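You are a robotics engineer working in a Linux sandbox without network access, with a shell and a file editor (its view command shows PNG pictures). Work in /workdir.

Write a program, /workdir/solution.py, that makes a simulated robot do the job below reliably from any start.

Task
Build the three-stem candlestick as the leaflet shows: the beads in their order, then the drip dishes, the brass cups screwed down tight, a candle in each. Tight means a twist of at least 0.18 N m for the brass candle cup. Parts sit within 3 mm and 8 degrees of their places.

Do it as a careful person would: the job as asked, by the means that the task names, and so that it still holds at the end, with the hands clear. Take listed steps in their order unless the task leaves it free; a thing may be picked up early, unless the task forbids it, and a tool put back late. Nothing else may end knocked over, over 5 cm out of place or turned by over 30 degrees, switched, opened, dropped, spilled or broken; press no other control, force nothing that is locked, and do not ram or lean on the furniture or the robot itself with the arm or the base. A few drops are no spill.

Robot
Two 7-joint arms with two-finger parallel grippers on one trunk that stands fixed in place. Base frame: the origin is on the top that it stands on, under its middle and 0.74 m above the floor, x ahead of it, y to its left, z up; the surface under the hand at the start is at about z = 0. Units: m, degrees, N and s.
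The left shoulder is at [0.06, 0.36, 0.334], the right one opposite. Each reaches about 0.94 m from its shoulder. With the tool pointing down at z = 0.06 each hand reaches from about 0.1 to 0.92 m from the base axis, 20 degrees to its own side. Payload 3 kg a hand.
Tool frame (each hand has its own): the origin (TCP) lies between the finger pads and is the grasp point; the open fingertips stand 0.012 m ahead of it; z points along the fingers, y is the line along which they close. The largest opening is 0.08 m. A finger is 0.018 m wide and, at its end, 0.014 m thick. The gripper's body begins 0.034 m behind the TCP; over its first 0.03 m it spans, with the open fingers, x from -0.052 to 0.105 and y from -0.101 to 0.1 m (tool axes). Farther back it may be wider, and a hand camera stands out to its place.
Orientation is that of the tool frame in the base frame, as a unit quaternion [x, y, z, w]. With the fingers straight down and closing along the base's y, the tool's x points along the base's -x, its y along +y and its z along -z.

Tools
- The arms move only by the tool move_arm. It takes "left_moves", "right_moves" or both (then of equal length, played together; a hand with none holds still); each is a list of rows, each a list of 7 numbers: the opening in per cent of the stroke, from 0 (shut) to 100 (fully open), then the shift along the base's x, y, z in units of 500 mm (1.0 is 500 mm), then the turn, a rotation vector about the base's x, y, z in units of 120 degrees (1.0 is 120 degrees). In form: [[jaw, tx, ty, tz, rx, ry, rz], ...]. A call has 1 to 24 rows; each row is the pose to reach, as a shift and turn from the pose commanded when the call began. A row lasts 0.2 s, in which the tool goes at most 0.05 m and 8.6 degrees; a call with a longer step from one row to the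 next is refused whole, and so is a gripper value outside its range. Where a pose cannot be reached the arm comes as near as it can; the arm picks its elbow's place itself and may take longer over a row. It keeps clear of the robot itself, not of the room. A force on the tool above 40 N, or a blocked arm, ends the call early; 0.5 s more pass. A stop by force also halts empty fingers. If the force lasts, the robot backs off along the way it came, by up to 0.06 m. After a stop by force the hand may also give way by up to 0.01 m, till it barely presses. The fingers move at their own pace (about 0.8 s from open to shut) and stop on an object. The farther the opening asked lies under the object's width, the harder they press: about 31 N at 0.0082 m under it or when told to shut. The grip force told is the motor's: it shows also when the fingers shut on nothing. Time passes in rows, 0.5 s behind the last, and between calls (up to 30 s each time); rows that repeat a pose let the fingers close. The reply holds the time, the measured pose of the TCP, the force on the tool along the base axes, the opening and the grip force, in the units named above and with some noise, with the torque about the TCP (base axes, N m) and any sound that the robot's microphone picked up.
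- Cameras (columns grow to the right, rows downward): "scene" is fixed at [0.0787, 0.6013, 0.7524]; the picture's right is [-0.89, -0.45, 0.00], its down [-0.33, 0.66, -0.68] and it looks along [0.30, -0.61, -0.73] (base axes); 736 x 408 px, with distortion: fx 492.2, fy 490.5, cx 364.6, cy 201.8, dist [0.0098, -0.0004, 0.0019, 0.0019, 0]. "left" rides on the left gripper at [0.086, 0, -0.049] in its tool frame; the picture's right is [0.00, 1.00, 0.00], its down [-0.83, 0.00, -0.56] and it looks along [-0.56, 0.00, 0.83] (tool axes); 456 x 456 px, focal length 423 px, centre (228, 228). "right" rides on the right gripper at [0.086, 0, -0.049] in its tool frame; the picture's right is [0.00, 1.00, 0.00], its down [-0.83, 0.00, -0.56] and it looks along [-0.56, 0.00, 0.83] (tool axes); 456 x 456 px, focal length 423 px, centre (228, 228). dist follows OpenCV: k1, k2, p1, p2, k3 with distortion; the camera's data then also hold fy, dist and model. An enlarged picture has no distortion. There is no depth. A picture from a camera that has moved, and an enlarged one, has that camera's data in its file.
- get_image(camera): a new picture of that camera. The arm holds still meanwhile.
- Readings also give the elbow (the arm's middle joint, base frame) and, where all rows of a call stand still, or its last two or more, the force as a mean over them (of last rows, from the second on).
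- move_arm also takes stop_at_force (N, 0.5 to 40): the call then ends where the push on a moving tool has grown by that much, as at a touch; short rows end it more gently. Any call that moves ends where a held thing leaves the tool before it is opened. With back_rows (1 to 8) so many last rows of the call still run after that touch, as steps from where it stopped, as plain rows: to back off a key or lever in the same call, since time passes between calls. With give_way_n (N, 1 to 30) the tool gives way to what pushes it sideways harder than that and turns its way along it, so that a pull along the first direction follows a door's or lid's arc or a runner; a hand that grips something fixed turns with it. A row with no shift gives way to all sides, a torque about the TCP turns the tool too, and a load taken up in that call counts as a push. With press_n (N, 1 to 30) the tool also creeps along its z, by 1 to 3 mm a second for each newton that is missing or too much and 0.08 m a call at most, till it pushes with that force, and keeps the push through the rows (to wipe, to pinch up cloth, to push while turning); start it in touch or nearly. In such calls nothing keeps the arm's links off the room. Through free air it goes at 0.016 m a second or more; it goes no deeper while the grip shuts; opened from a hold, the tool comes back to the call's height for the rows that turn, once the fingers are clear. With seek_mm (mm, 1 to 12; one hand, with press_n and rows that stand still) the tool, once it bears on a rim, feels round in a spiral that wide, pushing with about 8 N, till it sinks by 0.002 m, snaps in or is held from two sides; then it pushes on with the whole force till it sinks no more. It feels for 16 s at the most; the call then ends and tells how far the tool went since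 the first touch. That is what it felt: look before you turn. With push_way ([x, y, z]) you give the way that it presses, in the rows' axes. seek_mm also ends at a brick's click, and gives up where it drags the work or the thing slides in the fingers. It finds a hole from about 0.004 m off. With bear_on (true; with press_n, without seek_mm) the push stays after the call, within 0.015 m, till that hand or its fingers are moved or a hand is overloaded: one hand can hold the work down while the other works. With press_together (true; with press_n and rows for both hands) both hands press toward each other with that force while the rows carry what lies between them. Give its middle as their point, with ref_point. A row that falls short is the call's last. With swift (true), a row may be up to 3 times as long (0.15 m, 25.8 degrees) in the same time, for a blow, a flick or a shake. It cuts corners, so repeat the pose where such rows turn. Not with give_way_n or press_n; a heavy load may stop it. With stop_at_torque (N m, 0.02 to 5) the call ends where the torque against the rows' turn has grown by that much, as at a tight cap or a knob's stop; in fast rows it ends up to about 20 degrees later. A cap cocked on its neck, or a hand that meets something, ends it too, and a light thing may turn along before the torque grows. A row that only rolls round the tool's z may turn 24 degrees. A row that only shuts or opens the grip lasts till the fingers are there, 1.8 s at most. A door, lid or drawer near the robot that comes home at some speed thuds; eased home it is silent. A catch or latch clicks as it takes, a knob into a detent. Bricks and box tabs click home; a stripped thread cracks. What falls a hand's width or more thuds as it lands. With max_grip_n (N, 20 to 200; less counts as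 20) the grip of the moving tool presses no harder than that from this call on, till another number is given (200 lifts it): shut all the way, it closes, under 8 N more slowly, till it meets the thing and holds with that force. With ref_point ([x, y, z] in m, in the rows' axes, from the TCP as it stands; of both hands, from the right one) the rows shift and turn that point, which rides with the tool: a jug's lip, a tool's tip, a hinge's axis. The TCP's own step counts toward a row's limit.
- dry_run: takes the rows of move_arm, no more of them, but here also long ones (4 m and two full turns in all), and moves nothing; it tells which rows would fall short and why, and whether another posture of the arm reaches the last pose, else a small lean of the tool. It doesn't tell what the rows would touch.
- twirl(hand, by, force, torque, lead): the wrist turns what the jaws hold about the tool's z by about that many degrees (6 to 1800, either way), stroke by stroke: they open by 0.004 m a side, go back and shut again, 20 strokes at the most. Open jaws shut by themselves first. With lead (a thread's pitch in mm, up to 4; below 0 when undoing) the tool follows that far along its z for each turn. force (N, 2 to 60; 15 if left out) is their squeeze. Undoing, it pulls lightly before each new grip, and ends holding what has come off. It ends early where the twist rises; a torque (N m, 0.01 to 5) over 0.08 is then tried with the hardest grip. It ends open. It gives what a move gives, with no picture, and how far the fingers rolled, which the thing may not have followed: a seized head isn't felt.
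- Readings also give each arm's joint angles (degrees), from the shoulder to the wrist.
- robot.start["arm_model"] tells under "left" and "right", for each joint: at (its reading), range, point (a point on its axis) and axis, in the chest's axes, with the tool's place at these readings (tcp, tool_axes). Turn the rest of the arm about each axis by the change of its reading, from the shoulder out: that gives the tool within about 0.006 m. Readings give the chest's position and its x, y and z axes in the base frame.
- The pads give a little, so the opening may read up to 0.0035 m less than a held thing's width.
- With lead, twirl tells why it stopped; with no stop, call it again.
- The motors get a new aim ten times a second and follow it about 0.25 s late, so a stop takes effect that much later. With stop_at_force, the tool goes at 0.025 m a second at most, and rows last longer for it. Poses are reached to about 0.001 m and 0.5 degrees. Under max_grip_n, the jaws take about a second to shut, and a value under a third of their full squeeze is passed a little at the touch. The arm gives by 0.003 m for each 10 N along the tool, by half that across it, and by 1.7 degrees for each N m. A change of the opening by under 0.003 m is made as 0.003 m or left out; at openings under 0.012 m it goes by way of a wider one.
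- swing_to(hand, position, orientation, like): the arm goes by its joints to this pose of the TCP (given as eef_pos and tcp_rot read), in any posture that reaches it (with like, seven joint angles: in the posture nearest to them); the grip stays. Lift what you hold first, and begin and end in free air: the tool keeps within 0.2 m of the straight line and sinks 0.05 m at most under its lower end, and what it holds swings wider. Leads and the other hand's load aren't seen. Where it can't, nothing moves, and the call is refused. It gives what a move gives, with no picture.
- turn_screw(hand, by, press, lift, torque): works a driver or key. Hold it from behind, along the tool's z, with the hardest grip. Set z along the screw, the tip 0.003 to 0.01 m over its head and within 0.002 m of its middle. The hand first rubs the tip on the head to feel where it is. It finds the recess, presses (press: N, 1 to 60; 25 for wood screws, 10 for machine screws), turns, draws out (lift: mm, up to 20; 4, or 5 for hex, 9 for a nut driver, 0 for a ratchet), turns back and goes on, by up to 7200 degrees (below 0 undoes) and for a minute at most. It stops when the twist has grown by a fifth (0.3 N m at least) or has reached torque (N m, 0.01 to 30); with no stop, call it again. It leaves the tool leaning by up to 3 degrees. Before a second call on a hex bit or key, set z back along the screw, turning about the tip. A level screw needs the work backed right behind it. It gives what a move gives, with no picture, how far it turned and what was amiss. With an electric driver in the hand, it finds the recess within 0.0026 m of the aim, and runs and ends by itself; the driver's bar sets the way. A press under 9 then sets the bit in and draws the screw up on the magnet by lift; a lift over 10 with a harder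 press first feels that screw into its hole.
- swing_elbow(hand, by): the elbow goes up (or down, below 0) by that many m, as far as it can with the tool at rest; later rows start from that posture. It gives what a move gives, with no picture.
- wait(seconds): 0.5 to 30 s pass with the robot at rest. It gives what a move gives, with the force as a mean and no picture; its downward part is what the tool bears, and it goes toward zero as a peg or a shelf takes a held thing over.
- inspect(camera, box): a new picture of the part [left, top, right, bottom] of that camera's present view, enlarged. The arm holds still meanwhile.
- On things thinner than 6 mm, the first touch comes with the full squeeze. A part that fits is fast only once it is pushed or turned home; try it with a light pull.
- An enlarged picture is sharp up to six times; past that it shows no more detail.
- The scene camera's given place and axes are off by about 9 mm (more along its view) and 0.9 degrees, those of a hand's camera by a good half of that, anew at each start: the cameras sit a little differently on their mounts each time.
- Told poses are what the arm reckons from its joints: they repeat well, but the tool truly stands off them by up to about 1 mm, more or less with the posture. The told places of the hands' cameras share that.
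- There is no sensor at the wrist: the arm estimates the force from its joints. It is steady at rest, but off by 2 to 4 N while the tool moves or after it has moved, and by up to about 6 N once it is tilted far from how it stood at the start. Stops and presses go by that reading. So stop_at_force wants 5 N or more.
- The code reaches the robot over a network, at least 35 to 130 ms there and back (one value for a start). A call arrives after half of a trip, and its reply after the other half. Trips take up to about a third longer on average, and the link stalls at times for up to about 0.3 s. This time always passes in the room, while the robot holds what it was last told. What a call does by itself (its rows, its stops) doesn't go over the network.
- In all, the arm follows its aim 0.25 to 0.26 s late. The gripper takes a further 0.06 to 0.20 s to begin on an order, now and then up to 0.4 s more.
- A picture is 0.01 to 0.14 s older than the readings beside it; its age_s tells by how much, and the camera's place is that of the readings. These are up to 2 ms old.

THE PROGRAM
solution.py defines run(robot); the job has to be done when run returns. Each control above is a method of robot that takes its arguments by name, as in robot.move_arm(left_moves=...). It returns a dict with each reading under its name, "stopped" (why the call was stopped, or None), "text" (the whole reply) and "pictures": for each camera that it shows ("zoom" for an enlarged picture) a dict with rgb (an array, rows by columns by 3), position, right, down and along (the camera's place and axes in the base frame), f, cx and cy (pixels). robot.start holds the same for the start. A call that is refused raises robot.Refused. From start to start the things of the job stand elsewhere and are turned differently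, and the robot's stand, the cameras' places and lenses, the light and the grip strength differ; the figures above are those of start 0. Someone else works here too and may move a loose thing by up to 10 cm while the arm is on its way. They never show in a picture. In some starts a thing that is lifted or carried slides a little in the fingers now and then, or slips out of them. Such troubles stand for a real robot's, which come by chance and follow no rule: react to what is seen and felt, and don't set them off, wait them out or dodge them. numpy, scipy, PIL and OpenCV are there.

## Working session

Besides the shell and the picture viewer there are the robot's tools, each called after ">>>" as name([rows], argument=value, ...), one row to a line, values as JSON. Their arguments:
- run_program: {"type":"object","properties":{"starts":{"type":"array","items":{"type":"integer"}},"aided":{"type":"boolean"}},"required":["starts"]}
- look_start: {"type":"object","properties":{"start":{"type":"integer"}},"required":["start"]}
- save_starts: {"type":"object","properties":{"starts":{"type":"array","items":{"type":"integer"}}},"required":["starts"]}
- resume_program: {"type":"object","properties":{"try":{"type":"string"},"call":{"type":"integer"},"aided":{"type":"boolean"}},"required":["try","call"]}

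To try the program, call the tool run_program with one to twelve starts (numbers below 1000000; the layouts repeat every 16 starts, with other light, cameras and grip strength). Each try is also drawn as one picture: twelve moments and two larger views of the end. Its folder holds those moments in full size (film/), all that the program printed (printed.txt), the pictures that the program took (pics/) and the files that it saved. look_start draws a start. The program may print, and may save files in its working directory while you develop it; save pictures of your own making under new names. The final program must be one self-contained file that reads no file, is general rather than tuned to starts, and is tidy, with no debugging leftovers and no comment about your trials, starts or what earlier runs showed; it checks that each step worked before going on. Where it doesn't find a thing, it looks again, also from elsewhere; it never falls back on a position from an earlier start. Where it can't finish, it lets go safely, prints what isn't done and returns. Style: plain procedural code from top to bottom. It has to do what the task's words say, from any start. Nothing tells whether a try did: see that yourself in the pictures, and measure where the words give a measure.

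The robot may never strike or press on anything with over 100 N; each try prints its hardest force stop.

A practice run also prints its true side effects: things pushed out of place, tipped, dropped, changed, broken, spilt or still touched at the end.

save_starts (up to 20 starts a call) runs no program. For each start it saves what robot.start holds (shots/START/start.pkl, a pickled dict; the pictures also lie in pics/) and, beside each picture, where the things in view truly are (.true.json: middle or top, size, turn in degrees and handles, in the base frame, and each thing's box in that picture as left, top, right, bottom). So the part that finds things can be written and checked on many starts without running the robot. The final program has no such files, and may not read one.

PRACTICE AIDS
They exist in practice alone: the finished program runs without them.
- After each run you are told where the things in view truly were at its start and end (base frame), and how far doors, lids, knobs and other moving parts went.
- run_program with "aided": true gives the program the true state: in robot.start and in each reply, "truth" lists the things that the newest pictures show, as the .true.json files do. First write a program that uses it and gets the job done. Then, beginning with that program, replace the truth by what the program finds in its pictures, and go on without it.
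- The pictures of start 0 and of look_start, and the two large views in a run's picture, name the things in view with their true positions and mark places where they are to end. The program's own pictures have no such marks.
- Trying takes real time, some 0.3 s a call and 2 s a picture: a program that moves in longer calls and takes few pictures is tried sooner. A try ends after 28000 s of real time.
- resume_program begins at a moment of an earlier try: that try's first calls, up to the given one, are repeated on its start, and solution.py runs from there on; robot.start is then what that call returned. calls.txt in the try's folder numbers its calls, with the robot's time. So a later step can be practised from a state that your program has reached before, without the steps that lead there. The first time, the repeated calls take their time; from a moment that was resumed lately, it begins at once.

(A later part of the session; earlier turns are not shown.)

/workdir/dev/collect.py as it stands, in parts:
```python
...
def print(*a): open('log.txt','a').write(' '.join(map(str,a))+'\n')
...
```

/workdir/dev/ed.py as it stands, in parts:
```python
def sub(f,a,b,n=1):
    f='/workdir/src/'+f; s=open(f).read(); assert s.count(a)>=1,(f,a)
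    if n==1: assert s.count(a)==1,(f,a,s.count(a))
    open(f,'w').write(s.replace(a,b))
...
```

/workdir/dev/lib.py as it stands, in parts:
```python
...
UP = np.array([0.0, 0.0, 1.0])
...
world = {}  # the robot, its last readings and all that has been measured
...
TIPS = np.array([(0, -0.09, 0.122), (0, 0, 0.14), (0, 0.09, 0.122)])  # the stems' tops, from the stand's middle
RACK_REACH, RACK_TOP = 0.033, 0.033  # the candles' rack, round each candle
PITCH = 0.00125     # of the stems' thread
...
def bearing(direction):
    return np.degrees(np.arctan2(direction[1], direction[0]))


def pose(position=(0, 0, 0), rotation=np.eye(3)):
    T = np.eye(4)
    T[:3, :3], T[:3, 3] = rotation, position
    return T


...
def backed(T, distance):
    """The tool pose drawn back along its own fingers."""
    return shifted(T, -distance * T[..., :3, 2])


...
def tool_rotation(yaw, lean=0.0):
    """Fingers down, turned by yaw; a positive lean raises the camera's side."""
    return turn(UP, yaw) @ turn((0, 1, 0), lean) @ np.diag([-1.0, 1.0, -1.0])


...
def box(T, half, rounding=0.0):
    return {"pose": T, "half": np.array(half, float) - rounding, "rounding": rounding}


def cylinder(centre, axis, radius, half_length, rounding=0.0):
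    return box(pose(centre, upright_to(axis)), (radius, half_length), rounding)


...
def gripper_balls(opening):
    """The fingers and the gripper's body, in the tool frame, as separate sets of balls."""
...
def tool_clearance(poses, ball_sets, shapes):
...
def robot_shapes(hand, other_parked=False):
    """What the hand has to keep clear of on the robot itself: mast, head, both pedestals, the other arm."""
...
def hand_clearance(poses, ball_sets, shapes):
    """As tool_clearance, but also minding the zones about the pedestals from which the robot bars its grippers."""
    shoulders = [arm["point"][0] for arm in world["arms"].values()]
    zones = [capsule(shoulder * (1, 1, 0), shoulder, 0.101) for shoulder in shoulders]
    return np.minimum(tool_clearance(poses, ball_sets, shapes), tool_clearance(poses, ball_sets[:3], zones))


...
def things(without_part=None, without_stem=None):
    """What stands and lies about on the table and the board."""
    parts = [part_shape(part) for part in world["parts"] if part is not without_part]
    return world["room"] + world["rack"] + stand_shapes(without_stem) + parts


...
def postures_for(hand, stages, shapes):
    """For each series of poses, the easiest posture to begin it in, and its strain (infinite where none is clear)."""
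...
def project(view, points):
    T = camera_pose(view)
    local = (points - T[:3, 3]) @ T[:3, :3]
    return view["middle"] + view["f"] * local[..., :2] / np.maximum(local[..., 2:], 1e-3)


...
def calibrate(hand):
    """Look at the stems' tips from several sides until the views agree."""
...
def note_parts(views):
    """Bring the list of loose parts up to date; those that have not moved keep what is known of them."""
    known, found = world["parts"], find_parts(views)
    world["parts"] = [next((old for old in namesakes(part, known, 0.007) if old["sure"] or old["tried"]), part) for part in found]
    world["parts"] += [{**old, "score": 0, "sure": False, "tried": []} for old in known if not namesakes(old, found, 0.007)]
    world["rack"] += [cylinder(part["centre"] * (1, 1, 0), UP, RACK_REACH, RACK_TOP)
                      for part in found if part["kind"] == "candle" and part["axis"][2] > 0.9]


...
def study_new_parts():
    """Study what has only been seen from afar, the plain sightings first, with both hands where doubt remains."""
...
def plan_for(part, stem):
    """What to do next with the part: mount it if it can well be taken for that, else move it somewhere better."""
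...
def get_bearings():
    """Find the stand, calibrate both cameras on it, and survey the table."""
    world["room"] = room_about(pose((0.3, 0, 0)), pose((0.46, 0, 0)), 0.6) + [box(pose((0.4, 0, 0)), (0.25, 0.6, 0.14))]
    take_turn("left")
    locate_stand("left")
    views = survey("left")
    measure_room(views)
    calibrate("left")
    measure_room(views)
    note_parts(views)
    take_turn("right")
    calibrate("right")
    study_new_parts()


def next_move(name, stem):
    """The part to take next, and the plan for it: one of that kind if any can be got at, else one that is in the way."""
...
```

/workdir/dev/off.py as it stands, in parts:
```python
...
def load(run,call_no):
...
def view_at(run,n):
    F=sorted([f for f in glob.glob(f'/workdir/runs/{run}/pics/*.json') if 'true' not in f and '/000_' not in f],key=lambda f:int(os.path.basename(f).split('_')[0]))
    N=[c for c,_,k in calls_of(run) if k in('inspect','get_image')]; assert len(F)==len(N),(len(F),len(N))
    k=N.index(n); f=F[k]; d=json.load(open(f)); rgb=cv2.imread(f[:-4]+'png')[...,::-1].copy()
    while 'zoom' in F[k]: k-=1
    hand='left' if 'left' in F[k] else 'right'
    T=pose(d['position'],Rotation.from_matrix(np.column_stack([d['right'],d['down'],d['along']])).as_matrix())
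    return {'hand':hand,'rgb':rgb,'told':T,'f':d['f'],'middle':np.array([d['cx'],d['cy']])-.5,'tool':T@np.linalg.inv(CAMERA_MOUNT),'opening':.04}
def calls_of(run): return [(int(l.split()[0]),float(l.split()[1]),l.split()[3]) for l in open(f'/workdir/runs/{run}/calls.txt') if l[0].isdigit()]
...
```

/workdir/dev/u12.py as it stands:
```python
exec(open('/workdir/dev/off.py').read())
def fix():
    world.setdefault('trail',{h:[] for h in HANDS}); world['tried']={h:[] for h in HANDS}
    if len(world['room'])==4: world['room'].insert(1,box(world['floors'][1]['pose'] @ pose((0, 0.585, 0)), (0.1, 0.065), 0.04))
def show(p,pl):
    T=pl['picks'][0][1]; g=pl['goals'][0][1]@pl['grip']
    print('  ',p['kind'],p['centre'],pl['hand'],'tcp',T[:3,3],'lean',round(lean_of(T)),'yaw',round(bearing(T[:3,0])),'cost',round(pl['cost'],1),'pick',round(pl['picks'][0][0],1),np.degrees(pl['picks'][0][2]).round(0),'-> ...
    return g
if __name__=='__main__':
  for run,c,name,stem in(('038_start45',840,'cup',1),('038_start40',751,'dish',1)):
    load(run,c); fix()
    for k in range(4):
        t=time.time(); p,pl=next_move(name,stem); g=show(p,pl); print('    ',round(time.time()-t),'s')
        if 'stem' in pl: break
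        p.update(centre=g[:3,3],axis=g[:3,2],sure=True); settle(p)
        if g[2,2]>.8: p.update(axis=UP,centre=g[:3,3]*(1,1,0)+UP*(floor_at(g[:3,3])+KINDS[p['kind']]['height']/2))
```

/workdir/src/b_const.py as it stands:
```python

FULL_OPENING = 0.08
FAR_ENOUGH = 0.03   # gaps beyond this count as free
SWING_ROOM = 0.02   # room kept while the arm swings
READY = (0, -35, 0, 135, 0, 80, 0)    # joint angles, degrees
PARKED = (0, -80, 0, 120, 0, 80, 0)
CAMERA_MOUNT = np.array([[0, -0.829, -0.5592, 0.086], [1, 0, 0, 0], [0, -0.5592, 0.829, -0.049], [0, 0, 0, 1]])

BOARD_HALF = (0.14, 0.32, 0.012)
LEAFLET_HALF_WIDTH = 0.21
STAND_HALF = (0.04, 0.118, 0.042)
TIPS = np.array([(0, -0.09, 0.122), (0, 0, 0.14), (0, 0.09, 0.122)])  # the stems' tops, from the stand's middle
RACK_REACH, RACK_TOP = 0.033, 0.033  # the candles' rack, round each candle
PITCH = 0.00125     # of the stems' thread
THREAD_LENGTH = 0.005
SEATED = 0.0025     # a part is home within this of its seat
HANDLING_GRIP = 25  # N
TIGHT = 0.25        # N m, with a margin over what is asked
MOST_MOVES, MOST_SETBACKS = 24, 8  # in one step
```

```bash
cd /workdir && cat src/f_*.py src/h_*.py; cat dev/off.py dev/go_on.py dev/probe_head.py
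```

```text
# ------------------------------------------------------------------ pictures

def picture(hand, region=None):
    """A picture of the hand's camera, or a region of it enlarged."""
    reply = call("inspect", camera=hand, box=region) if region else call("get_image", camera=hand)
    data = reply["pictures"]["zoom" if region else hand]
    axes = Rotation.from_matrix(np.column_stack([data["right"], data["down"], data["along"]])).as_matrix()
    tool = tool_pose(hand)
    return {"hand": hand, "rgb": data["rgb"], "told": pose((tool @ CAMERA_MOUNT)[:3, 3], axes), "f": data["f"],
            "middle": np.array([data["cx"], data["cy"]]) - 0.5, "tool": tool, "opening": grip_width(hand)}


def steady_picture(hand):
    call("wait", seconds=0.5)
    return picture(hand)


def camera_pose(view):
    return view["told"] @ world["mount error"][view["hand"]]


def project(view, points):
    T = camera_pose(view)
    local = (points - T[:3, 3]) @ T[:3, :3]
    return view["middle"] + view["f"] * local[..., :2] / np.maximum(local[..., 2:], 1e-3)


def rays(view, pixels):
    flat = (np.asarray(pixels, float) - view["middle"]) / view["f"]
    return unit(np.concatenate([flat, np.ones_like(flat[..., :1])], -1) @ camera_pose(view)[:3, :3].T)


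def at_height(view, pixels, height):
    """Where the pixels' rays meet a level plane."""
    eye, along = camera_pose(view)[:3, 3], rays(view, pixels)
    return eye + along * (height - eye[2]) / np.minimum(along[..., 2:], -1e-3)


def in_sight(view, points):
    """Whether the points lie in the picture and are not behind the fingers."""
    pixels = project(view, points)
    seen = (pixels > 1).all(-1) & (pixels < np.array(view["rgb"].shape[1::-1]) - 2).all(-1)
    eye, local = ((p - view["tool"][:3, 3]) @ view["tool"][:3, :3] for p in (camera_pose(view)[:3, 3], points))
    for x in np.linspace(-0.009, 0.009, 5):
        meets = eye + (local - eye) * (x - eye[0]) / np.minimum(local[..., :1] - eye[0], -1e-3)
        beside = np.abs(meets[..., 1]) - view["opening"] / 2
        seen &= (local[..., 0] > x - 0.004) | (meets[..., 2] > 0.0135) | (beside < -0.001) | (beside > 0.024)
    return seen


def region_about(view, point, reach):
    """The square of the picture that holds what lies within reach of a point; None if the point is out of view."""
    size, middle = view["rgb"].shape[0], project(view, point)
    if not in_sight(view, point):
        return None
    half = int(np.clip(reach * view["f"] / np.linalg.norm(point - view["told"][:3, 3]), size / 12, size / 2 - 1))
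    left, top = (int(v) for v in np.clip(middle - half, 0, size - 2 * half))
    return [left, top, left + 2 * half, top + 2 * half]


def close_up(view, point, reach):
    region = region_about(view, point, reach)
    return region and picture(view["hand"], region)


def crop(view, point, reach):
    region = region_about(view, point, reach)
    return region and {**view, "rgb": view["rgb"][region[1]:region[3], region[0]:region[2]], "middle": view["middle"] - region[:2]}


def look_at(hand, target, distance, wish):
    """A picture of the target from where `wish`, a cost of the viewing direction, is low; None if there is no way."""
    turns = np.array([tool_rotation(yaw, lean) for yaw in range(0, 360, 20) for lean in (-15, 0, 18, 34, 52)])
    directions = turns @ CAMERA_MOUNT[:3, 2]
    poses = np.array([pose(target - distance * d - R @ CAMERA_MOUNT[:3, 3], R) for R, d in zip(turns, directions)])
    shapes = obstacles(hand)
    sight = target - np.linspace(0.05, distance, 16)[:, None] * directions[:, None]
    blocked = clearance(np.concatenate([sight, np.full((len(sight), 16, 1), 0.012)], 2), shapes) < 0
    free = np.flatnonzero(hand_clearance(poses, carried_balls(hand), shapes) > 0.012)
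    if len(free) == 0:
        return None
    q, cost = postures_for(hand, [poses[free]], shapes)
    cost += (wish(directions) + 2 * blocked)[free] + 0.15 * np.abs(q - posture(hand)).max(1)
    for i in np.argsort(cost)[:4]:
        if np.isfinite(cost[i]) and travel(hand, q[i]):
            return steady_picture(hand)
    return None


def from_above(directions):
    return angle_between(directions, -UP) / 12


def unlike(views):
    """The wish for a slanting view from another side than those so far."""
    def wish(directions):
        cost = np.abs(angle_between(directions, -UP) - 34) / 25
        for view in views:
            cost += np.clip(58 - angle_between(directions, view["told"][:3, 2]), 0, None) ** 2 / 900
        return cost
    return wish


# ------------------------------------------- finding the stand and the room

def spots(view, colour, radius):
    """The pixels where a patch of that colour and about that radius stands out, the plainest first."""
    layer = likeness(tints(view["rgb"], 0.7), colour).astype(np.float32)
    size = radius * view["f"] / np.linalg.norm(at_height(view, view["middle"], 0.05) - view["told"][:3, 3])
    contrast = cv2.GaussianBlur(layer, (0, 0), 0.6 * size) - cv2.GaussianBlur(layer, (0, 0), 1.6 * size)
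    peaks = (contrast > 0.12) & (contrast == cv2.dilate(contrast, np.ones((2 * int(size) + 1,) * 2)))
    pixels = np.argwhere(peaks)[np.argsort(-contrast[peaks]), ::-1].astype(float)
    return pixels[in_sight(view, at_height(view, pixels, 0.05))]


def around(point, reach, step):
    ticks = np.arange(-reach, reach + step / 2, step)
    return point + np.array([(x, y, 0) for x in ticks for y in ticks])


def sight_crown(wide, stem, reach):
    """Where, within reach of its expected place, the stem's topmost thing is, and the close-up; None if it isn't."""
    name, height, shown_from = crown(stem)
    view = close_up(wide, on_stem(stem, height), reach + 0.008 + KINDS[name]["radius"] + KINDS[name]["height"] / 4)
    if view is None:
        return None
    guesses = around(on_stem(stem, height), reach, 0.004)
    centre, _, score = fit(name, [view], guesses, UP, (0.02, 0.02, 1e-5, 1e-4), (3, 1.5, 0.8), shown_from)
    note("crown", stem, name, centre - on_stem(stem, height), score)
    return (centre, view) if score > 0.3 else None


def stand_through(stems, first, last):
    """The stand's pose with these two stems at these two places."""
    along = (last - first) * np.sign(stems[1] - stems[0])
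    rotation = turn(UP, np.degrees(np.arctan2(-along[0], along[1])))
    return pose(((first + last) / 2 - rotation @ TIPS[stems].mean(0)) * (1, 1, 0), rotation)


def stand_guesses(view):
    """Poses of the stand for which the picture has a fitting spot at each stem, the likeliest first."""
    places = []
    for stem in range(3):
        name, height, _ = crown(stem)
        pixels = spots(view, KINDS[name]["colour"], KINDS[name]["radius"])[:60]
        places.append(at_height(view, pixels, height - 0.007 * (name == "tip")))
    span, centre = places[2] - places[0][:, None], (places[2] + places[0][:, None]) / 2
    misfit = np.abs(np.linalg.norm(span[..., :2], axis=-1) - np.ptp(TIPS[:, 1])) + (span[..., 1] <= 0)
    misfit += np.linalg.norm((centre[:, :, None] - places[1])[..., :2], axis=-1).min(-1, initial=1)
    pairs = np.argwhere(misfit < 0.025)[np.argsort(misfit[misfit < 0.025])]
    return [stand_through([0, 2], places[0][first], places[2][last]) for first, last in pairs[:5]]


def see_stand(wide, stems):
    """Take the stand's pose from this view; tell whether all of these stems were made out."""
    before = world["stand"]
    for guess in ([] if before is None else [before]) + stand_guesses(wide):
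        world["stand"] = guess
        first = sight_crown(wide, stems[0], 0.012)
        last = first and sight_crown(wide, stems[1], 0.012)
        if last:
            world["stand"] = stand_through(stems[:2], first[0], last[0])
            if all(sight_crown(wide, stem, 0.008) for stem in stems[2:]):
                return True
    world["stand"] = before
    return False


def locate_stand(hand, stem_in_doubt=None):
    """Look where the stand was or is likely to be, and from elsewhere if that doesn't show it."""
    middle = np.array([0.38, 0, 0.05]) if world["stand"] is None else on_stem(1, 0.1)
    for shift in ((0, 0), (0, -0.12), (0, 0.12), (-0.12, 0), (0.05, -0.22), (0.05, 0.22)):
        wide = look_at(hand, middle + (*shift, 0), 0.45, from_above)
        if wide and see_stand(wide, [stem for stem in (0, 2, 1) if stem != stem_in_doubt]):
            return
    raise Setback("the stand is not to be seen")


def adjust_camera(hand, sightings):
    """Fit how the camera sits on its hand, and where the stand is, to the tips as seen; return the misses."""
    stand = world["stand"]

    def misses(x):
        world["mount error"][hand] = pose(x[:3] * MM, Rotation.from_rotvec(x[3:6], degrees=True).as_matrix())
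        world["stand"] = stand @ pose((*(x[6:8] * MM), 0), turn(UP, x[8]))
        tips = apply(world["stand"], TIPS)
        off = [(project(view, tips[stem]) - pixel) * np.linalg.norm(tips[stem] - view["told"][:3, 3]) / view["f"]
               for view, stem, pixel in sightings]
        return np.concatenate([np.ravel(off) / (0.4 * MM), x / (4, 4, 4, 0.5, 0.5, 0.5, 50, 50, 20)])

    best = least_squares(misses, np.zeros(9), loss="soft_l1").x
    return np.linalg.norm(misses(best)[:-9].reshape(-1, 2), axis=1) * 0.4 * MM


def calibrate(hand):
    """Look at the stems' tips from several sides until the views agree."""
    views, sightings = [], []
    for distance in (0.3, 0.26, 0.3, 0.26, 0.34, 0.28, 0.32, 0.24):
        wide = look_at(hand, on_stem(1, 0.12), distance, unlike(views))
        if wide is None:
            continue
        views.append(wide)
        for stem in range(3):
            seen = sight_crown(wide, stem, 0.024 if len(views) < 4 else 0.012)
            if seen:
                sightings.append((seen[1], stem, project(seen[1], seen[0])))
        agreeing = np.sum(adjust_camera(hand, sightings) < 0.8 * MM) if sightings else 0
        if len(views) >= 5 and agreeing >= max(12, 0.8 * len(sightings)):
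            return
    raise Setback(f"the {hand} camera could not make out the stems")


def top_map(views, heights):
    """A map of the table's tints, pieced together from the pictures, and the points that they lie at.

    Of the tints at these heights over each point the highest counts, so that a dark slab shows without its sides.
    """
    grid = np.dstack(np.meshgrid(np.arange(0, 0.75, 0.002), np.arange(-0.65, 0.65, 0.002), [0], indexing="ij"))
    total, count = 0, 0
    for view in views:
        tint, seen = tints(view["rgb"], 0.7), in_sight(view, grid)[..., None]
        layers = [cv2.remap(tint, project(view, grid + z * UP).astype(np.float32), None, cv2.INTER_LINEAR) for z in heights]
        total, count = total + seen * np.max(layers, 0), count + seen
    tint = total / np.maximum(count, 1)
    return np.where(count > 0, tint, np.median(tint[count[..., 0] > 0], 0)).astype(np.float32), grid


def find_outline(layer, points, depth_inside):
    """The pose at which the layer is highest just within an outline and lowest just without."""
    cells = np.dstack(np.meshgrid(*[np.arange(-180, 181) * 0.002] * 2, [0], indexing="ij"))
    best, best_contrast = None, 0.08
    for yaw in range(-15, 16):
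        depth = depth_inside(cells @ turn(UP, yaw)) / 0.005
        weights = depth * np.exp(-depth ** 2 / 2)
        weights /= np.where(depth > 0, weights[depth > 0].sum(), -weights[depth < 0].sum())
        contrast = cv2.filter2D(layer, -1, weights.astype(np.float32))
        if contrast.max() > best_contrast:
            best_contrast = contrast.max()
            best = pose(points[np.unravel_index(contrast.argmax(), contrast.shape)], turn(UP, yaw))
    note("outline", best_contrast)
    if best is None:
        raise Setback("the board or the leaflet is not to be seen")
    return best


def room_about(board, leaflet, leaflet_half_width):
    """The leaning leaflet, the rag beside the board, and bounds that keep the arms off the walls and what hangs there."""
    return [box(leaflet @ pose(rotation=turn((0, 1, 0), 30)) @ pose((0.05, 0, 0.155)), (0.05, leaflet_half_width, 0.16)),
            box(board @ pose((0, 0.585, 0)), (0.1, 0.065), 0.04),
            box(board @ pose((0.88, 0, 0)), (0.5, 3, 3)), box(board @ pose((0.77, 0, 1.25)), (0.5, 3, 0.5)),
            box(board @ pose((0, -1.19, 0)), (3, 0.5, 3))]


def measure_room(views):
    """Find the dark board and, behind it, the foot of the white leaflet."""
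    tint, points = top_map(views, (0, BOARD_HALF[2]))
    board = find_outline(-tint[..., 1], points, lambda p: (BOARD_HALF[:2] - np.abs(p[..., :2])).min(-1))
    tint, points = top_map(views, (0.003,))
    paper = np.clip(tint[..., 2] - tint[..., 0], -0.7, 0)
    behind = points[:, 0, 0] > board[0, 3] + 0.05
    leaflet = find_outline(paper[behind], points[behind], lambda p: np.where(
        p[..., 0] < 0.03, np.minimum(p[..., 0], LEAFLET_HALF_WIDTH - np.abs(p[..., 1])), 1))
    world["floors"][1:] = [box(board, BOARD_HALF)]
    world["room"] = room_about(board, leaflet, LEAFLET_HALF_WIDTH + 0.004)
# offline: restore a dumped world
import pickle,ast,re,time,numpy as np
exec(open('/workdir/dev/lib.py').read()); NOTES=False
np.set_printoptions(precision=3,suppress=True,linewidth=200)
def dumps(run):
    f=open(f'/workdir/runs/{run}/worlds.pkl','rb'); out=[]
    try:
        while True: out.append(pickle.load(f))
    except EOFError: return out
def load(run,call_no):
    n,tag,w=[d for d in dumps(run) if d[0]<=call_no][-1]
    world.clear(); world.update(w); R={'t':0}
    for l in open(f'/workdir/runs/{run}/moves.txt'):
        m=re.match(r'(\d+) \S+ \S+ (\w+) (\[.*?\]) (\[.*?\]) (\S+)',l)
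        if int(m.group(1))<=call_no:
            h=m.group(2); R[h+'_joint angles']=ast.literal_eval(m.group(4)); R[h+'_grip_width']=float(m.group(5))
            T=forward(h,np.radians(R[h+'_joint angles']))[0][0]; R[h+'_eef_pos']=ast.literal_eval(m.group(3)); R[h+'_tcp_rot']=Rotation.from_matrix(T[:3,:3]).as_quat()
    world['readings']=R
    return tag
import json,glob,os
def view_at(run,n):
    F=sorted([f for f in glob.glob(f'/workdir/runs/{run}/pics/*.json') if 'true' not in f and '/000_' not in f],key=lambda f:int(os.path.basename(f).split('_')[0]))
    N=[c for c,_,k in calls_of(run) if k in('inspect','get_image')]; assert len(F)==len(N),(len(F),len(N))
    k=N.index(n); f=F[k]; d=json.load(open(f)); rgb=cv2.imread(f[:-4]+'png')[...,::-1].copy()
    while 'zoom' in F[k]: k-=1
    hand='left' if 'left' in F[k] else 'right'
    T=pose(d['position'],Rotation.from_matrix(np.column_stack([d['right'],d['down'],d['along']])).as_matrix())
    return {'hand':hand,'rgb':rgb,'told':T,'f':d['f'],'middle':np.array([d['cx'],d['cy']])-.5,'tool':T@np.linalg.inv(CAMERA_MOUNT),'opening':.04}
def calls_of(run): return [(int(l.split()[0]),float(l.split()[1]),l.split()[3]) for l in open(f'/workdir/runs/{run}/calls.txt') if l[0].isdigit()]
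def drawn(view,name,c,a):
    im=view['rgb'][...,::-1].copy(); P,N,W=edge_points(KINDS[name],np.array([c]),np.array([a]),camera_pose(view)[:3,3])
    for p,w in zip(project(view,P[0]),W[0]):
        if w>0: cv2.circle(im,tuple(int(v) for v in (p*8).round()),12,(0,0,255),-1,cv2.LINE_AA,3)
    return im


def run(robot):
    import re,pickle
    t0=robot.start['t']; marks=[(float(m.group(1)),int(m.group(2))) for m in re.finditer(r'\[([\d.]+)\] == .* call (\d+)',open(f'/workdir/runs/{FROM}/printed.txt').read())]
    n=[n for t,n in marks if t<=t0+.3][-1]
    tag=restore(robot,FROM,n); world.setdefault('trail',{h:[] for h in HANDS}); _n[0]=n
    if len(world['room'])==4: world['room'].insert(1,box(world['floors'][1]['pose'] @ pose((0, 0.585, 0)), (0.1, 0.065), 0.04))
    steps=list(JOB)[sum(map(len,world['stacks'])):]
    prelude()
    for step in steps[:STEPS]:
        if not do_step(*step): print('FAILED',step); break
    persist(withdraw)


def restore(robot,run,call_no):
    import pickle
    f=open(f'/workdir/runs/{run}/worlds.pkl','rb'); last=None
    try:
        while True:
            n,tag,w=pickle.load(f)
            if n<=call_no: last=(n,tag,w)
    except EOFError: pass
    world.update(last[2]); world.update(robot=robot,readings=robot.start)
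    print('restored',last[0],last[1])
    return last[1]
def tail():
    t=world['readings']['text']; return t[t.find('chest axes'):].split('\n',1)[-1] if 'chest axes' in t else t
```

```bash
cd /workdir && ls runs/038_start40 runs/038_start40/film; ls runs/038_start40/pics | tail -20; cat dev/live.py dev/note.py
```

```text
runs/038_start40:
calls.txt
film
film.png
moves.txt
pics
printed.txt
solution.py
worlds.pkl

runs/038_start40/film:
00_0s.png
01_49s.png
02_111s.png
03_174s.png
04_272s.png
05_419s.png
06_650s.png
07_852s.png
08_1053s.png
09_1246s.png
10_1547s.png
11_1841s.png
967_left.json
967_left.png
970_left.json
970_left.png
973_left.json
973_left.png
976_left.json
976_left.png
979_left.json
979_left.png
982_left.json
982_left.png
986_left.json
986_left.png
989_left.json
989_left.png
992_left.json
992_left.png
995_left.json
995_left.png


import pickle as _pk
_call,_advance,_recover=call,advance,recover
_seen=[]; _n=[0]
def call(control,**a):
    _n[0]+=1
    r=_call(control,**a)
    if control in('move_arm','swing_to','twirl'):
        h=a.get('hand') or ('left' if 'left_moves' in a else 'right')
        print(_n[0],r['t'],control,h,r[h+'_eef_pos'],r[h+'_joint angles'],r[h+'_grip_width'],r[h+'_wrist_force'],r['stopped'],file=open('moves.txt','a'))
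    txt=r.get('text','')
    if 'sound' in txt or 'heard' in txt: note('SOUND',[l for l in txt.split('\n') if 'sound' in l or 'heard' in l])
    for o in r.get('truth',[]):
        c=np.array(o['centre'])
        if min(np.linalg.norm(c-tool_pose(h)[:3,3]) for h in HANDS)<.045 and world['held']: continue
        if not any(n==o['name'] and np.linalg.norm(c-p)<.004 for n,p in _seen):
            if r['t']>60 and c[2]<.07 or any(n==o['name'] for n,_ in _seen) and not any(k in o['name'] for k in('bead','dish','cup','red candle')): note('NEWPOS',_n[0],o['name'],o['centre'],o['yaw'],o.get('tilt'))
            _seen.append((o['name'],c))
    return r
def _dump(tag):
    _pk.dump((_n[0],tag,{k:v for k,v in world.items() if k not in('robot','readings')}),open('worlds.pkl','ab'))
    note('==',*tag,'call',_n[0])
def advance(n,s): _dump(('advance',n,s)); return _advance(n,s)
def recover(n,s): _dump(('recover',n,s)); return _recover(n,s)


def note(*a):
    if NOTES: print(f"   [{world['readings']['t']:.1f}]",*[np.round(v*(1000 if np.size(v)>1 and np.abs(v).max()<.03 else 1),1 if np.size(v)>1 and np.abs(v).max()<.03 else 4).tolist() if isinstance(v,(np.ndarray,float,np.floating)) else v for v in a],flush=True)
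NOTES=True
NAMES=dict(green='green',blue='blue',purple='purple',yellow='yellow',orange='orange d',dish='dish',cup='cup',candle='red candle',base='base')
def nearest_truth(k,p):
    C=[o for o in world['readings'].get('truth',[]) if NAMES[k] in o['name'] and 'rack' not in o['name']]
    return min(C,key=lambda o:np.linalg.norm(o['centre']-p)) if C else None
def truth_in_hand():
    h=world['held']; T=tool_pose(h['hand']); o=nearest_truth(h['part']['kind'],T[:3,3])
    if o: note('     truth in hand',(np.linalg.inv(T)@np.r_[o['centre'],1])[:3]-h['grip'][:3,3],'tilt',o['tilt'],'expected',angle_between((T@h['grip'])[:3,2],UP))
def truth_near(k):
    o=nearest_truth(k,tool_pose(world['working hand'])[:3,3])
    if o: note('     truth',o['centre'],o['yaw'],o['tilt'])
def truth_of(k,c):
    o=nearest_truth(k,c)
    if o: note('     off truth',c-np.array(o['centre']),'true tilt',o['tilt'])
```

```bash
cd /workdir && cat > dev/u13.py <<'E'
exec(open('/workdir/dev/u12.py').read().split("if __name__")[0])
load('038_start40',751); fix()
for p in world['parts']: print(p['kind'],p['centre'],p['axis'],p['sure'],round(p['score'],2))
print('rack',[r['pose'][:3,3] for r in world['rack']]); print('board',world['floors'][1]['pose'][:3,3],bearing(world['floors'][1]['pose'][:3,0]))
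part=[p for p in world['parts'] if p['kind']=='dish'][0]
parts=world['parts']; rack=world['rack']
for label,P,R in(('all',parts,rack),('alone',[part],rack),('alone,no rack',[part],[])):
    world['parts'],world['rack']=P,R
    t=time.time(); pl=plan_for(part,1); print(label,round(time.time()-t))
    if pl: show(part,pl)
E
python3 dev/u13.py
```

```text
dish [ 0.192 -0.306  0.012] [-0.246 -0.002  0.969] True 0.9
candle [ 0.281 -0.425  0.053] [0. 0. 1.] True 0.48
candle [ 0.28  -0.325  0.053] [0. 0. 1.] True 0.48
cup [0.231 0.095 0.025] [0.918 0.396 0.   ] True 0.55
cup [0.334 0.219 0.013] [ 0.659  0.752 -0.   ] True 0.71
candle [ 0.28  -0.375  0.053] [0. 0. 1.] True 0.48
cup [0.224 0.01  0.025] [0.843 0.538 0.   ] True 0.74
rack [array([ 0.278, -0.426,  0.   ]), array([ 0.278, -0.376,  0.   ]), array([ 0.278, -0.325,  0.   ]), array([ 0.279, -0.374,  0.   ]), array([ 0.279, -0.324,  0.   ]), array([ 0.279, -0.424,  0.   ]), array([ 0.28 , -0.423,  0.   ]), array([ 0.279, -0.325,  0.   ]), array([ 0.279, -0.374,  0.   ])]
board [ 0.352 -0.15   0.   ] 0.0
all 3
alone 3
alone,no rack 1
   dish [ 0.192 -0.306  0.012] left tcp [ 0.193 -0.306  0.02 ] lean -21 yaw 1 cost 4.6 pick 3.9 [  63.   49.   13.   88.   13.   51. -117.] -> [0.432 0.07  0.021] [-0.082 -0.03   0.996]
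```

View /workdir/runs/038_start40/film/08_1053s.png

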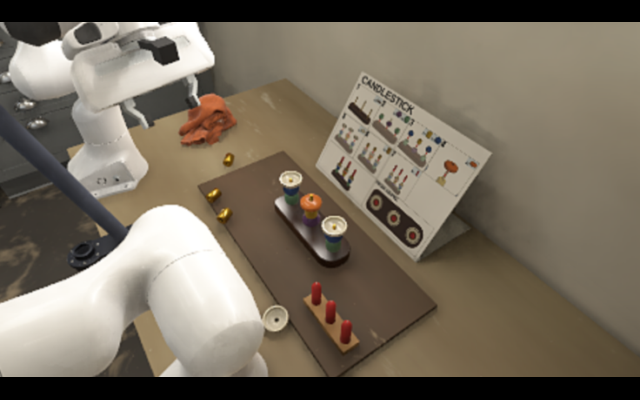

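```bash
cd /workdir && python3 - <<'E'
import json,glob
for n in range(16):
    seen={}
    for f in glob.glob(f'shots/{n}/**/*.true.json',recursive=True):
        d=json.load(open(f))
        L=d if isinstance(d,list) else d.get('things',d)
        for o in L:
            seen[(o['name'],tuple(round(v,3) for v in (o.get('centre') or o.get('middle'))))]=o
    print(n,[(k[1],o['size'],o['yaw']) for k,o in seen.items() if 'rack' in k[0]],[k[1] for k in seen if 'red candle' in k[0] and 'rack' not in k[0]])
E
grep -n "rack" runs/038_start40/printed.txt | head
```

```text
0 [] [(0.28, -0.175, 0.053), (0.28, -0.225, 0.053), (0.28, -0.275, 0.053)]
1 [] [(0.28, -0.225, 0.053), (0.28, -0.275, 0.053), (0.28, -0.325, 0.053)]
2 [] [(0.28, -0.175, 0.053), (0.28, -0.225, 0.053), (0.28, -0.275, 0.053)]
3 [] [(0.28, -0.225, 0.053), (0.28, -0.275, 0.053), (0.28, -0.325, 0.053)]
4 [] [(0.28, -0.225, 0.053), (0.28, -0.275, 0.053), (0.28, -0.325, 0.053)]
5 [] [(0.28, -0.225, 0.053), (0.28, -0.275, 0.053), (0.28, -0.325, 0.053)]
6 [] [(0.28, -0.225, 0.053), (0.28, -0.275, 0.053), (0.28, -0.325, 0.053)]
7 [] [(0.23, -0.175, 0.053), (0.23, -0.225, 0.053), (0.23, -0.275, 0.053)]
8 [] [(0.28, -0.325, 0.053), (0.28, -0.375, 0.053), (0.28, -0.425, 0.053)]
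9 [] [(0.28, -0.225, 0.053), (0.28, -0.275, 0.053), (0.28, -0.325, 0.053)]
10 [] [(0.28, -0.225, 0.053), (0.28, -0.275, 0.053), (0.28, -0.325, 0.053)]
11 [] [(0.28, -0.225, 0.053), (0.28, -0.275, 0.053), (0.28, -0.325, 0.053)]
12 [] [(0.28, -0.225, 0.053), (0.28, -0.275, 0.053), (0.28, -0.325, 0.053)]
13 [] [(0.23, -0.175, 0.053), (0.23, -0.225, 0.053), (0.23, -0.275, 0.053)]
14 [] [(0.28, -0.175, 0.053), (0.28, -0.225, 0.053), (0.28, -0.275, 0.053)]
15 [] [(0.28, -0.125, 0.053), (0.28, -0.175, 0.053), (0.28, -0.225, 0.053)]
```

```bash
cd /workdir && cat > dev/u14.py <<'E'
exec(open('/workdir/dev/u12.py').read().split("if __name__")[0])
run='038_start40'; load(run,751); fix()
N=[c for c,_,k in calls_of(run) if k=='get_image']
best=[]
for n in N:
    v=view_at(run,n); c=np.array([.28,-.375,.03]); px=project(v,c); d=np.linalg.norm(v['told'][:3,3]-c)
    if (px>70).all() and (px<386).all(): best.append((d,n,v))
best.sort(key=lambda b:b[0]); print([(round(b[0],2),b[1]) for b in best])
ims=[]
for d,n,v in best[:2]+best[5:6]+best[8:9]:
    s=2; im=cv2.resize(v['rgb'][...,::-1],None,fx=s,fy=s,interpolation=cv2.INTER_CUBIC)
    for z,col in((.012,(255,0,0)),(.03,(0,255,0))):
        P=np.array([(.28+a*.02,-.375+b*.08,z) for a,b in((-1,-1),(1,-1),(1,1),(-1,1))])
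        cv2.polylines(im,[((project(v,P)+.5)*s).astype(np.int32)],True,col,1,cv2.LINE_AA)
    px=(project(v,np.array([.28,-.375,.03]))*s).astype(int); x0,y0=np.clip(px-250,0,456*s-500)
    ims.append(im[y0:y0+500,x0:x0+500])
cv2.imwrite('view/rack.png',np.vstack([np.hstack(ims[:2]),np.hstack(ims[2:4])]))
E
python3 dev/u14.py
```

```text
[(np.float64(0.2), 602), (np.float64(0.21), 141), (np.float64(0.21), 137), (np.float64(0.23), 153), (np.float64(0.23), 158), (np.float64(0.24), 170), (np.float64(0.25), 175), (np.float64(0.26), 149), (np.float64(0.31), 715), (np.float64(0.32), 708), (np.float64(0.33), 247), (np.float64(0.37), 405), (np.float64(0.43), 377), (np.float64(0.44), 685), (np.float64(0.49), 81), (np.float64(0.51), 884), (np.float64(0.51), 1040), (np.float64(0.51), 936), (np.float64(0.51), 1092), (np.float64(0.51), 556), (np.float64(0.51), 1144), (np.float64(0.51), 988), (np.float64(0.51), 832), (np.float64(0.53), 452), (np.float64(0.53), 1005), (np.float64(0.53), 769), (np.float64(0.53), 1109), (np.float64(0.53), 849), (np.float64(0.53), 901), (np.float64(0.53), 17), (np.float64(0.53), 797), (np.float64(0.53), 518), (np.float64(0.53), 953), (np.float64(0.53), 1057), (np.float64(0.53), 441), (np.float64(0.53), 507), (np.float64(0.59), 54), (np.float64(0.61), 20)]
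```

View /workdir/view/rack.png

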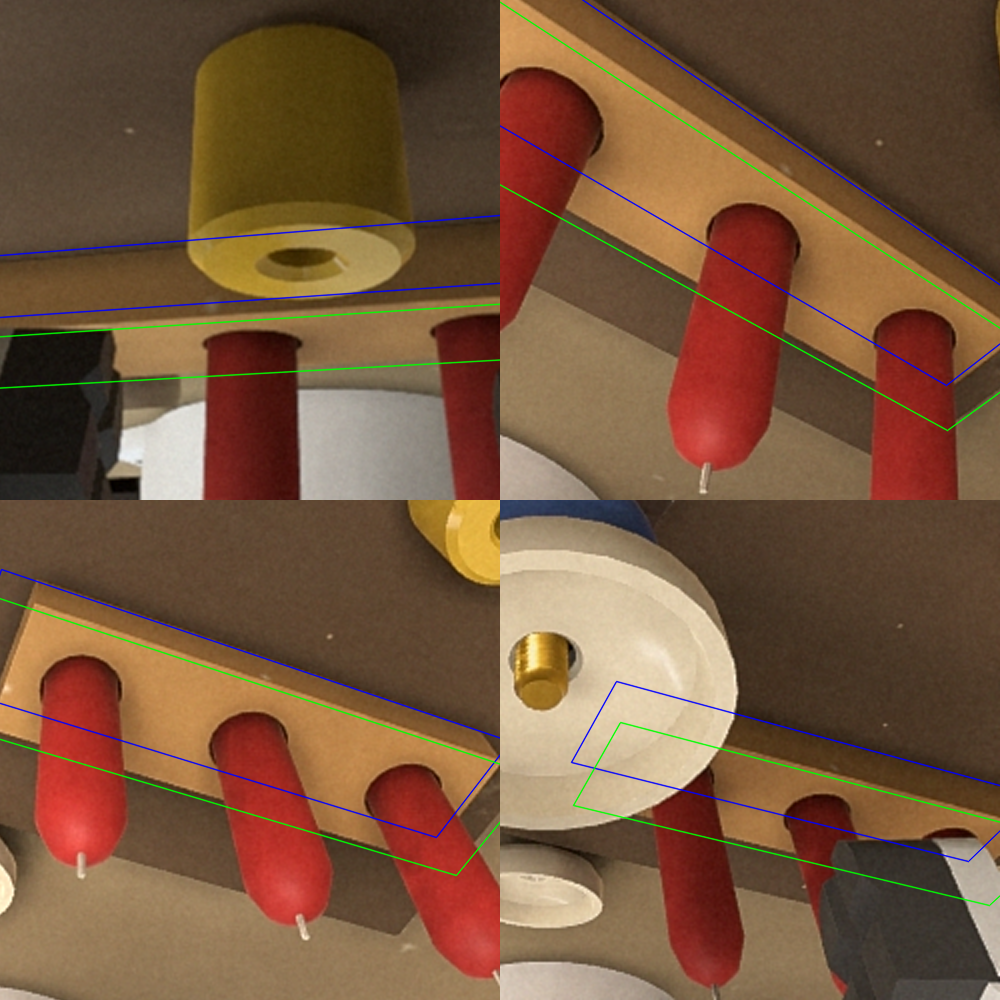

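```bash
cd /workdir && cat dev/ed.py && python3 - <<'E'
exec(open('dev/ed.py').read())
sub('b_kinds.py' if 'RACK_REACH' in open('src/b_kinds.py').read() else 'b_const.py',"RACK_REACH, RACK_TOP = 0.033, 0.033  # the candles' rack, round each candle","RACK_HALF = (0.021, 0.025, 0.028)  # the candles' rack, round each candle")
sub('i_parts.py','''    world["rack"] += [cylinder(part["centre"] * (1, 1, 0), UP, RACK_REACH, RACK_TOP)
                      for part in found if part["kind"] == "candle" and part["axis"][2] > 0.9]
''','')
sub('l_job.py','''    calibrate("right")
    study_new_parts()
''','''    calibrate("right")
    study_new_parts()
    world["rack"] = [box(pose(part["centre"] * (1, 1, 0), world["floors"][1]["pose"][:3, :3]), RACK_HALF)
                     for part in world["parts"] if part["kind"] == "candle" and part["axis"][2] > 0.9]
''')
E
dev/build.sh dev/lib.py dev/note.py
cat >> dev/u12.py <<'E'
E
python3 - <<'E'
s=open('/workdir/dev/u12.py').read()
s=s.replace("def show(","    if len(world['rack'][0]['half'])==2: world['rack']=[box(pose(r['pose'][:3,3]),RACK_HALF) for r in world['rack'][-3:]]\ndef show(")
open('/workdir/dev/u12.py','w').write(s)
s=open('/workdir/dev/go_on.py').read()
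s=s.replace("    steps=list","    if len(world['rack'][0]['half'])==2: world['rack']=[box(pose(r['pose'][:3,3]),RACK_HALF) for r in world['rack'][-3:]]\n    steps=list")
open('/workdir/dev/go_on.py','w').write(s)
E
cat >> dev/u13.py <<'E'
world['parts'],world['rack']=parts,rack
for hand in ('left',):
  for yaw in (0,10,20,30,40,180,200):
    for lean in (-30,-20,-10,0,20,40):
        T=pose(part['centre']+.008*UP,tool_rotation(yaw,lean))[None]; B=gripper_balls(.066)
        rs=robot_shapes(hand,True)
        q,c=postures_for(hand,[backed(T,.04),T],rs+things(part)+world['floors'])
        print(yaw,lean,'zone %.3f'%hand_clearance(T,B,[])[0],'robot %.3f'%tool_clearance(T,B,rs)[0],'things %.3f'%tool_clearance(T,B,things(part))[0],'floor %.3f'%tool_clearance(T,B,world['floors'])[0],c,np.degrees(q[0]).round())
E
python3 dev/u13.py
```

```text
def sub(f,a,b,n=1):
    f='/workdir/src/'+f; s=open(f).read(); assert s.count(a)>=1,(f,a)
    if n==1: assert s.count(a)==1,(f,a,s.count(a))
    open(f,'w').write(s.replace(a,b))
def between(f,a,b,new):
    f='/workdir/src/'+f; s=open(f).read(); i=s.index(a); j=s.index(b,i+1) if b else len(s)
    open(f,'w').write(s[:i]+new+s[j:])
dish [ 0.192 -0.306  0.012] [-0.246 -0.002  0.969] True 0.9
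candle [ 0.281 -0.425  0.053] [0. 0. 1.] True 0.48
candle [ 0.28  -0.325  0.053] [0. 0. 1.] True 0.48
cup [0.231 0.095 0.025] [0.918 0.396 0.   ] True 0.55
cup [0.334 0.219 0.013] [ 0.659  0.752 -0.   ] True 0.71
candle [ 0.28  -0.375  0.053] [0. 0. 1.] True 0.48
cup [0.224 0.01  0.025] [0.843 0.538 0.   ] True 0.74
rack [array([ 0.28 , -0.423,  0.   ]), array([ 0.279, -0.325,  0.   ]), array([ 0.279, -0.374,  0.   ])]
board [ 0.352 -0.15   0.   ] 0.0
all 4
   dish [ 0.192 -0.306  0.012] left tcp [ 0.194 -0.306  0.016] lean -16 yaw 8 cost 14.3 pick 8.3 [  65.   47.   12.   93.   10.   44. -107.] -> [0.412 0.07  0.024] [-0.246 -0.     0.969]
alone 4
   dish [ 0.192 -0.306  0.012] left tcp [ 0.194 -0.306  0.016] lean -16 yaw 8 cost 14.3 pick 8.3 [  65.   47.   12.   93.   10.   44. -107.] -> [0.432 0.07  0.024] [-0.231 -0.084  0.969]
alone,no rack 1
   dish [ 0.192 -0.306  0.012] left tcp [ 0.193 -0.306  0.02 ] lean -21 yaw 1 cost 4.6 pick 3.9 [  63.   49.   13.   88.   13.   51. -117.] -> [0.432 0.07  0.021] [-0.082 -0.03   0.996]
0 -30 zone -0.019 robot -0.040 things 0.030 floor 0.004 [inf] [112.  50. -31.  98. -11.  38. 100.]
0 -20 zone -0.011 robot -0.040 things 0.030 floor 0.005 [inf] [102.  46. -21.  98.  -9.  37.  94.]
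0 -10 zone -0.065 robot -0.039 things 0.030 floor 0.006 [0.829] [ 65.  45.  18.  96. -34.  43. 103.]
0 0 zone -0.062 robot -0.036 things 0.022 floor 0.007 [0.12] [ 57.  48.  25.  94. -27.  44.  94.]
0 20 zone -0.043 robot -0.017 things -0.003 floor 0.005 [0.063] [64. 48. 12. 88. 13. 51. 64.]
0 40 zone -0.011 robot 0.015 things -0.010 floor 0.004 [0.267] [72. 56. -5. 75. 43. 73. 45.]
10 -30 zone -0.012 robot -0.063 things 0.030 floor 0.001 [inf] [108.  51. -26.  92. -13.  46. 109.]
10 -20 zone -0.004 robot -0.061 things 0.030 floor -0.001 [inf] [104.  48. -23.  94.  -4.  43. 100.]
10 -10 zone -0.083 robot -0.057 things 0.029 floor -0.000 [1.198] [ 70.  45.  13.  94. -28.  45. 109.]
10 0 zone -0.075 robot -0.049 things 0.021 floor 0.002 [0.196] [ 62.  46.  19.  95. -21.  43. 101.]
10 20 zone -0.047 robot -0.021 things 0.003 floor 0.004 [0.064] [63. 47. 13. 93. 15. 45. 71.]
10 40 zone -0.010 robot 0.016 things -0.009 floor 0.004 [0.147] [71. 52. -4. 84. 48. 64. 49.]
20 -30 zone -0.009 robot -0.068 things 0.030 floor -0.002 [inf] [105.  53. -24.  85. -12.  55. 117.]
20 -20 zone -0.091 robot -0.065 things 0.030 floor -0.003 [inf] [101.  50. -21.  90.  -4.  48. 109.]
20 -10 zone -0.085 robot -0.059 things 0.030 floor -0.003 [inf] [ 96.  47. -18.  93.   5.  44. 100.]
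20 0 zone -0.075 robot -0.049 things 0.020 floor -0.005 [0.424] [ 63.  46.  18.  95. -19.  42. 110.]
20 20 zone -0.045 robot -0.019 things -0.007 floor -0.002 [0.066] [63. 45. 13. 97. 17. 40. 79.]
20 40 zone -0.008 robot 0.018 things -0.006 floor -0.001 [0.129] [70. 48. -2. 91. 53. 56. 52.]
30 -30 zone -0.010 robot -0.069 things 0.029 floor -0.005 [inf] [110.  59. -32.  78.   2.  62. 117.]
30 -20 zone -0.002 robot -0.067 things 0.022 floor -0.005 [inf] [101.  52. -21.  85.  -2.  54. 117.]
30 -10 zone -0.087 robot -0.061 things 0.015 floor -0.004 [inf] [ 95.  47. -17.  91.   4.  47. 110.]
30 0 zone -0.077 robot -0.051 things 0.007 floor -0.005 [0.797] [ 81.  44.  -2.  95.   2.  41. 107.]
30 20 zone -0.047 robot -0.021 things -0.009 floor -0.007 [0.074] [ 65.  43.  11. 100.  21.  34.  86.]
30 40 zone -0.010 robot 0.016 things -0.011 floor -0.004 [0.106] [ 46.  49.  27. 100.  35.  36.  66.]
40 -30 zone -0.016 robot -0.050 things 0.012 floor -0.008 [inf] [114.  67. -43.  71.  16.  71. 117.]
40 -20 zone -0.008 robot -0.049 things 0.006 floor -0.007 [inf] [109.  57. -34.  81.  14.  60. 117.]
40 -10 zone -0.074 robot -0.048 things -0.000 floor -0.006 [inf] [ 98.  49. -21.  89.  10.  50. 117.]
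40 0 zone -0.068 robot -0.042 things -0.004 floor -0.005 [1.194] [ 90.  45. -13.  95.  14.  42. 111.]
40 20 zone -0.045 robot -0.019 things -0.005 floor -0.007 [0.09] [ 70.  42.   7. 103.  28.  30.  91.]
40 40 zone -0.011 robot 0.015 things -0.010 floor -0.008 [0.122] [ 44.  48.  31. 105.  39.  26.  69.]
180 -30 zone 0.010 robot 0.030 things -0.010 floor -0.007 [0.072] [  60.   52.   14.   83.   20.   58. -123.]
180 -20 zone -0.000 robot 0.026 things -0.010 floor 0.005 [0.063] [  64.   48.   12.   88.   13.   51. -116.]
180 -10 zone -0.009 robot 0.017 things -0.008 floor 0.006 [0.057] [  69.   46.    9.   93.    5.   45. -108.]
180 0 zone -0.017 robot 0.009 things -0.009 floor 0.007 [0.092] [ 57.  48.  25.  94. -27.  44. -86.]
180 20 zone -0.011 robot -0.013 things -0.001 floor 0.005 [inf] [ 88.  44.  -5.  97. -26.  40. -76.]
180 40 zone -0.026 robot -0.026 things 0.030 floor 0.004 [inf] [ 98.  48. -12.  94. -44.  48. -57.]
200 -30 zone 0.015 robot 0.030 things -0.018 floor -0.007 [0.077] [  55.   48.   20.   96.   24.   42. -110.]
200 -20 zone 0.004 robot 0.030 things -0.007 floor -0.002 [0.063] [  61.   45.   15.   97.   15.   39. -100.]
200 -10 zone -0.006 robot 0.020 things 0.006 floor -0.004 [0.056] [ 68.  44.  10.  97.   5.  39. -89.]
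200 0 zone -0.014 robot 0.012 things 0.019 floor -0.005 [0.09] [ 57.  47.  25.  94. -26.  44. -66.]
200 20 zone -0.039 robot -0.013 things 0.019 floor -0.003 [inf] [ 86.  47.  -3.  89. -22.  51. -61.]
200 40 zone -0.016 robot -0.029 things 0.030 floor -0.003 [inf] [ 95.  55.  -7.  78. -34.  66. -50.]
```

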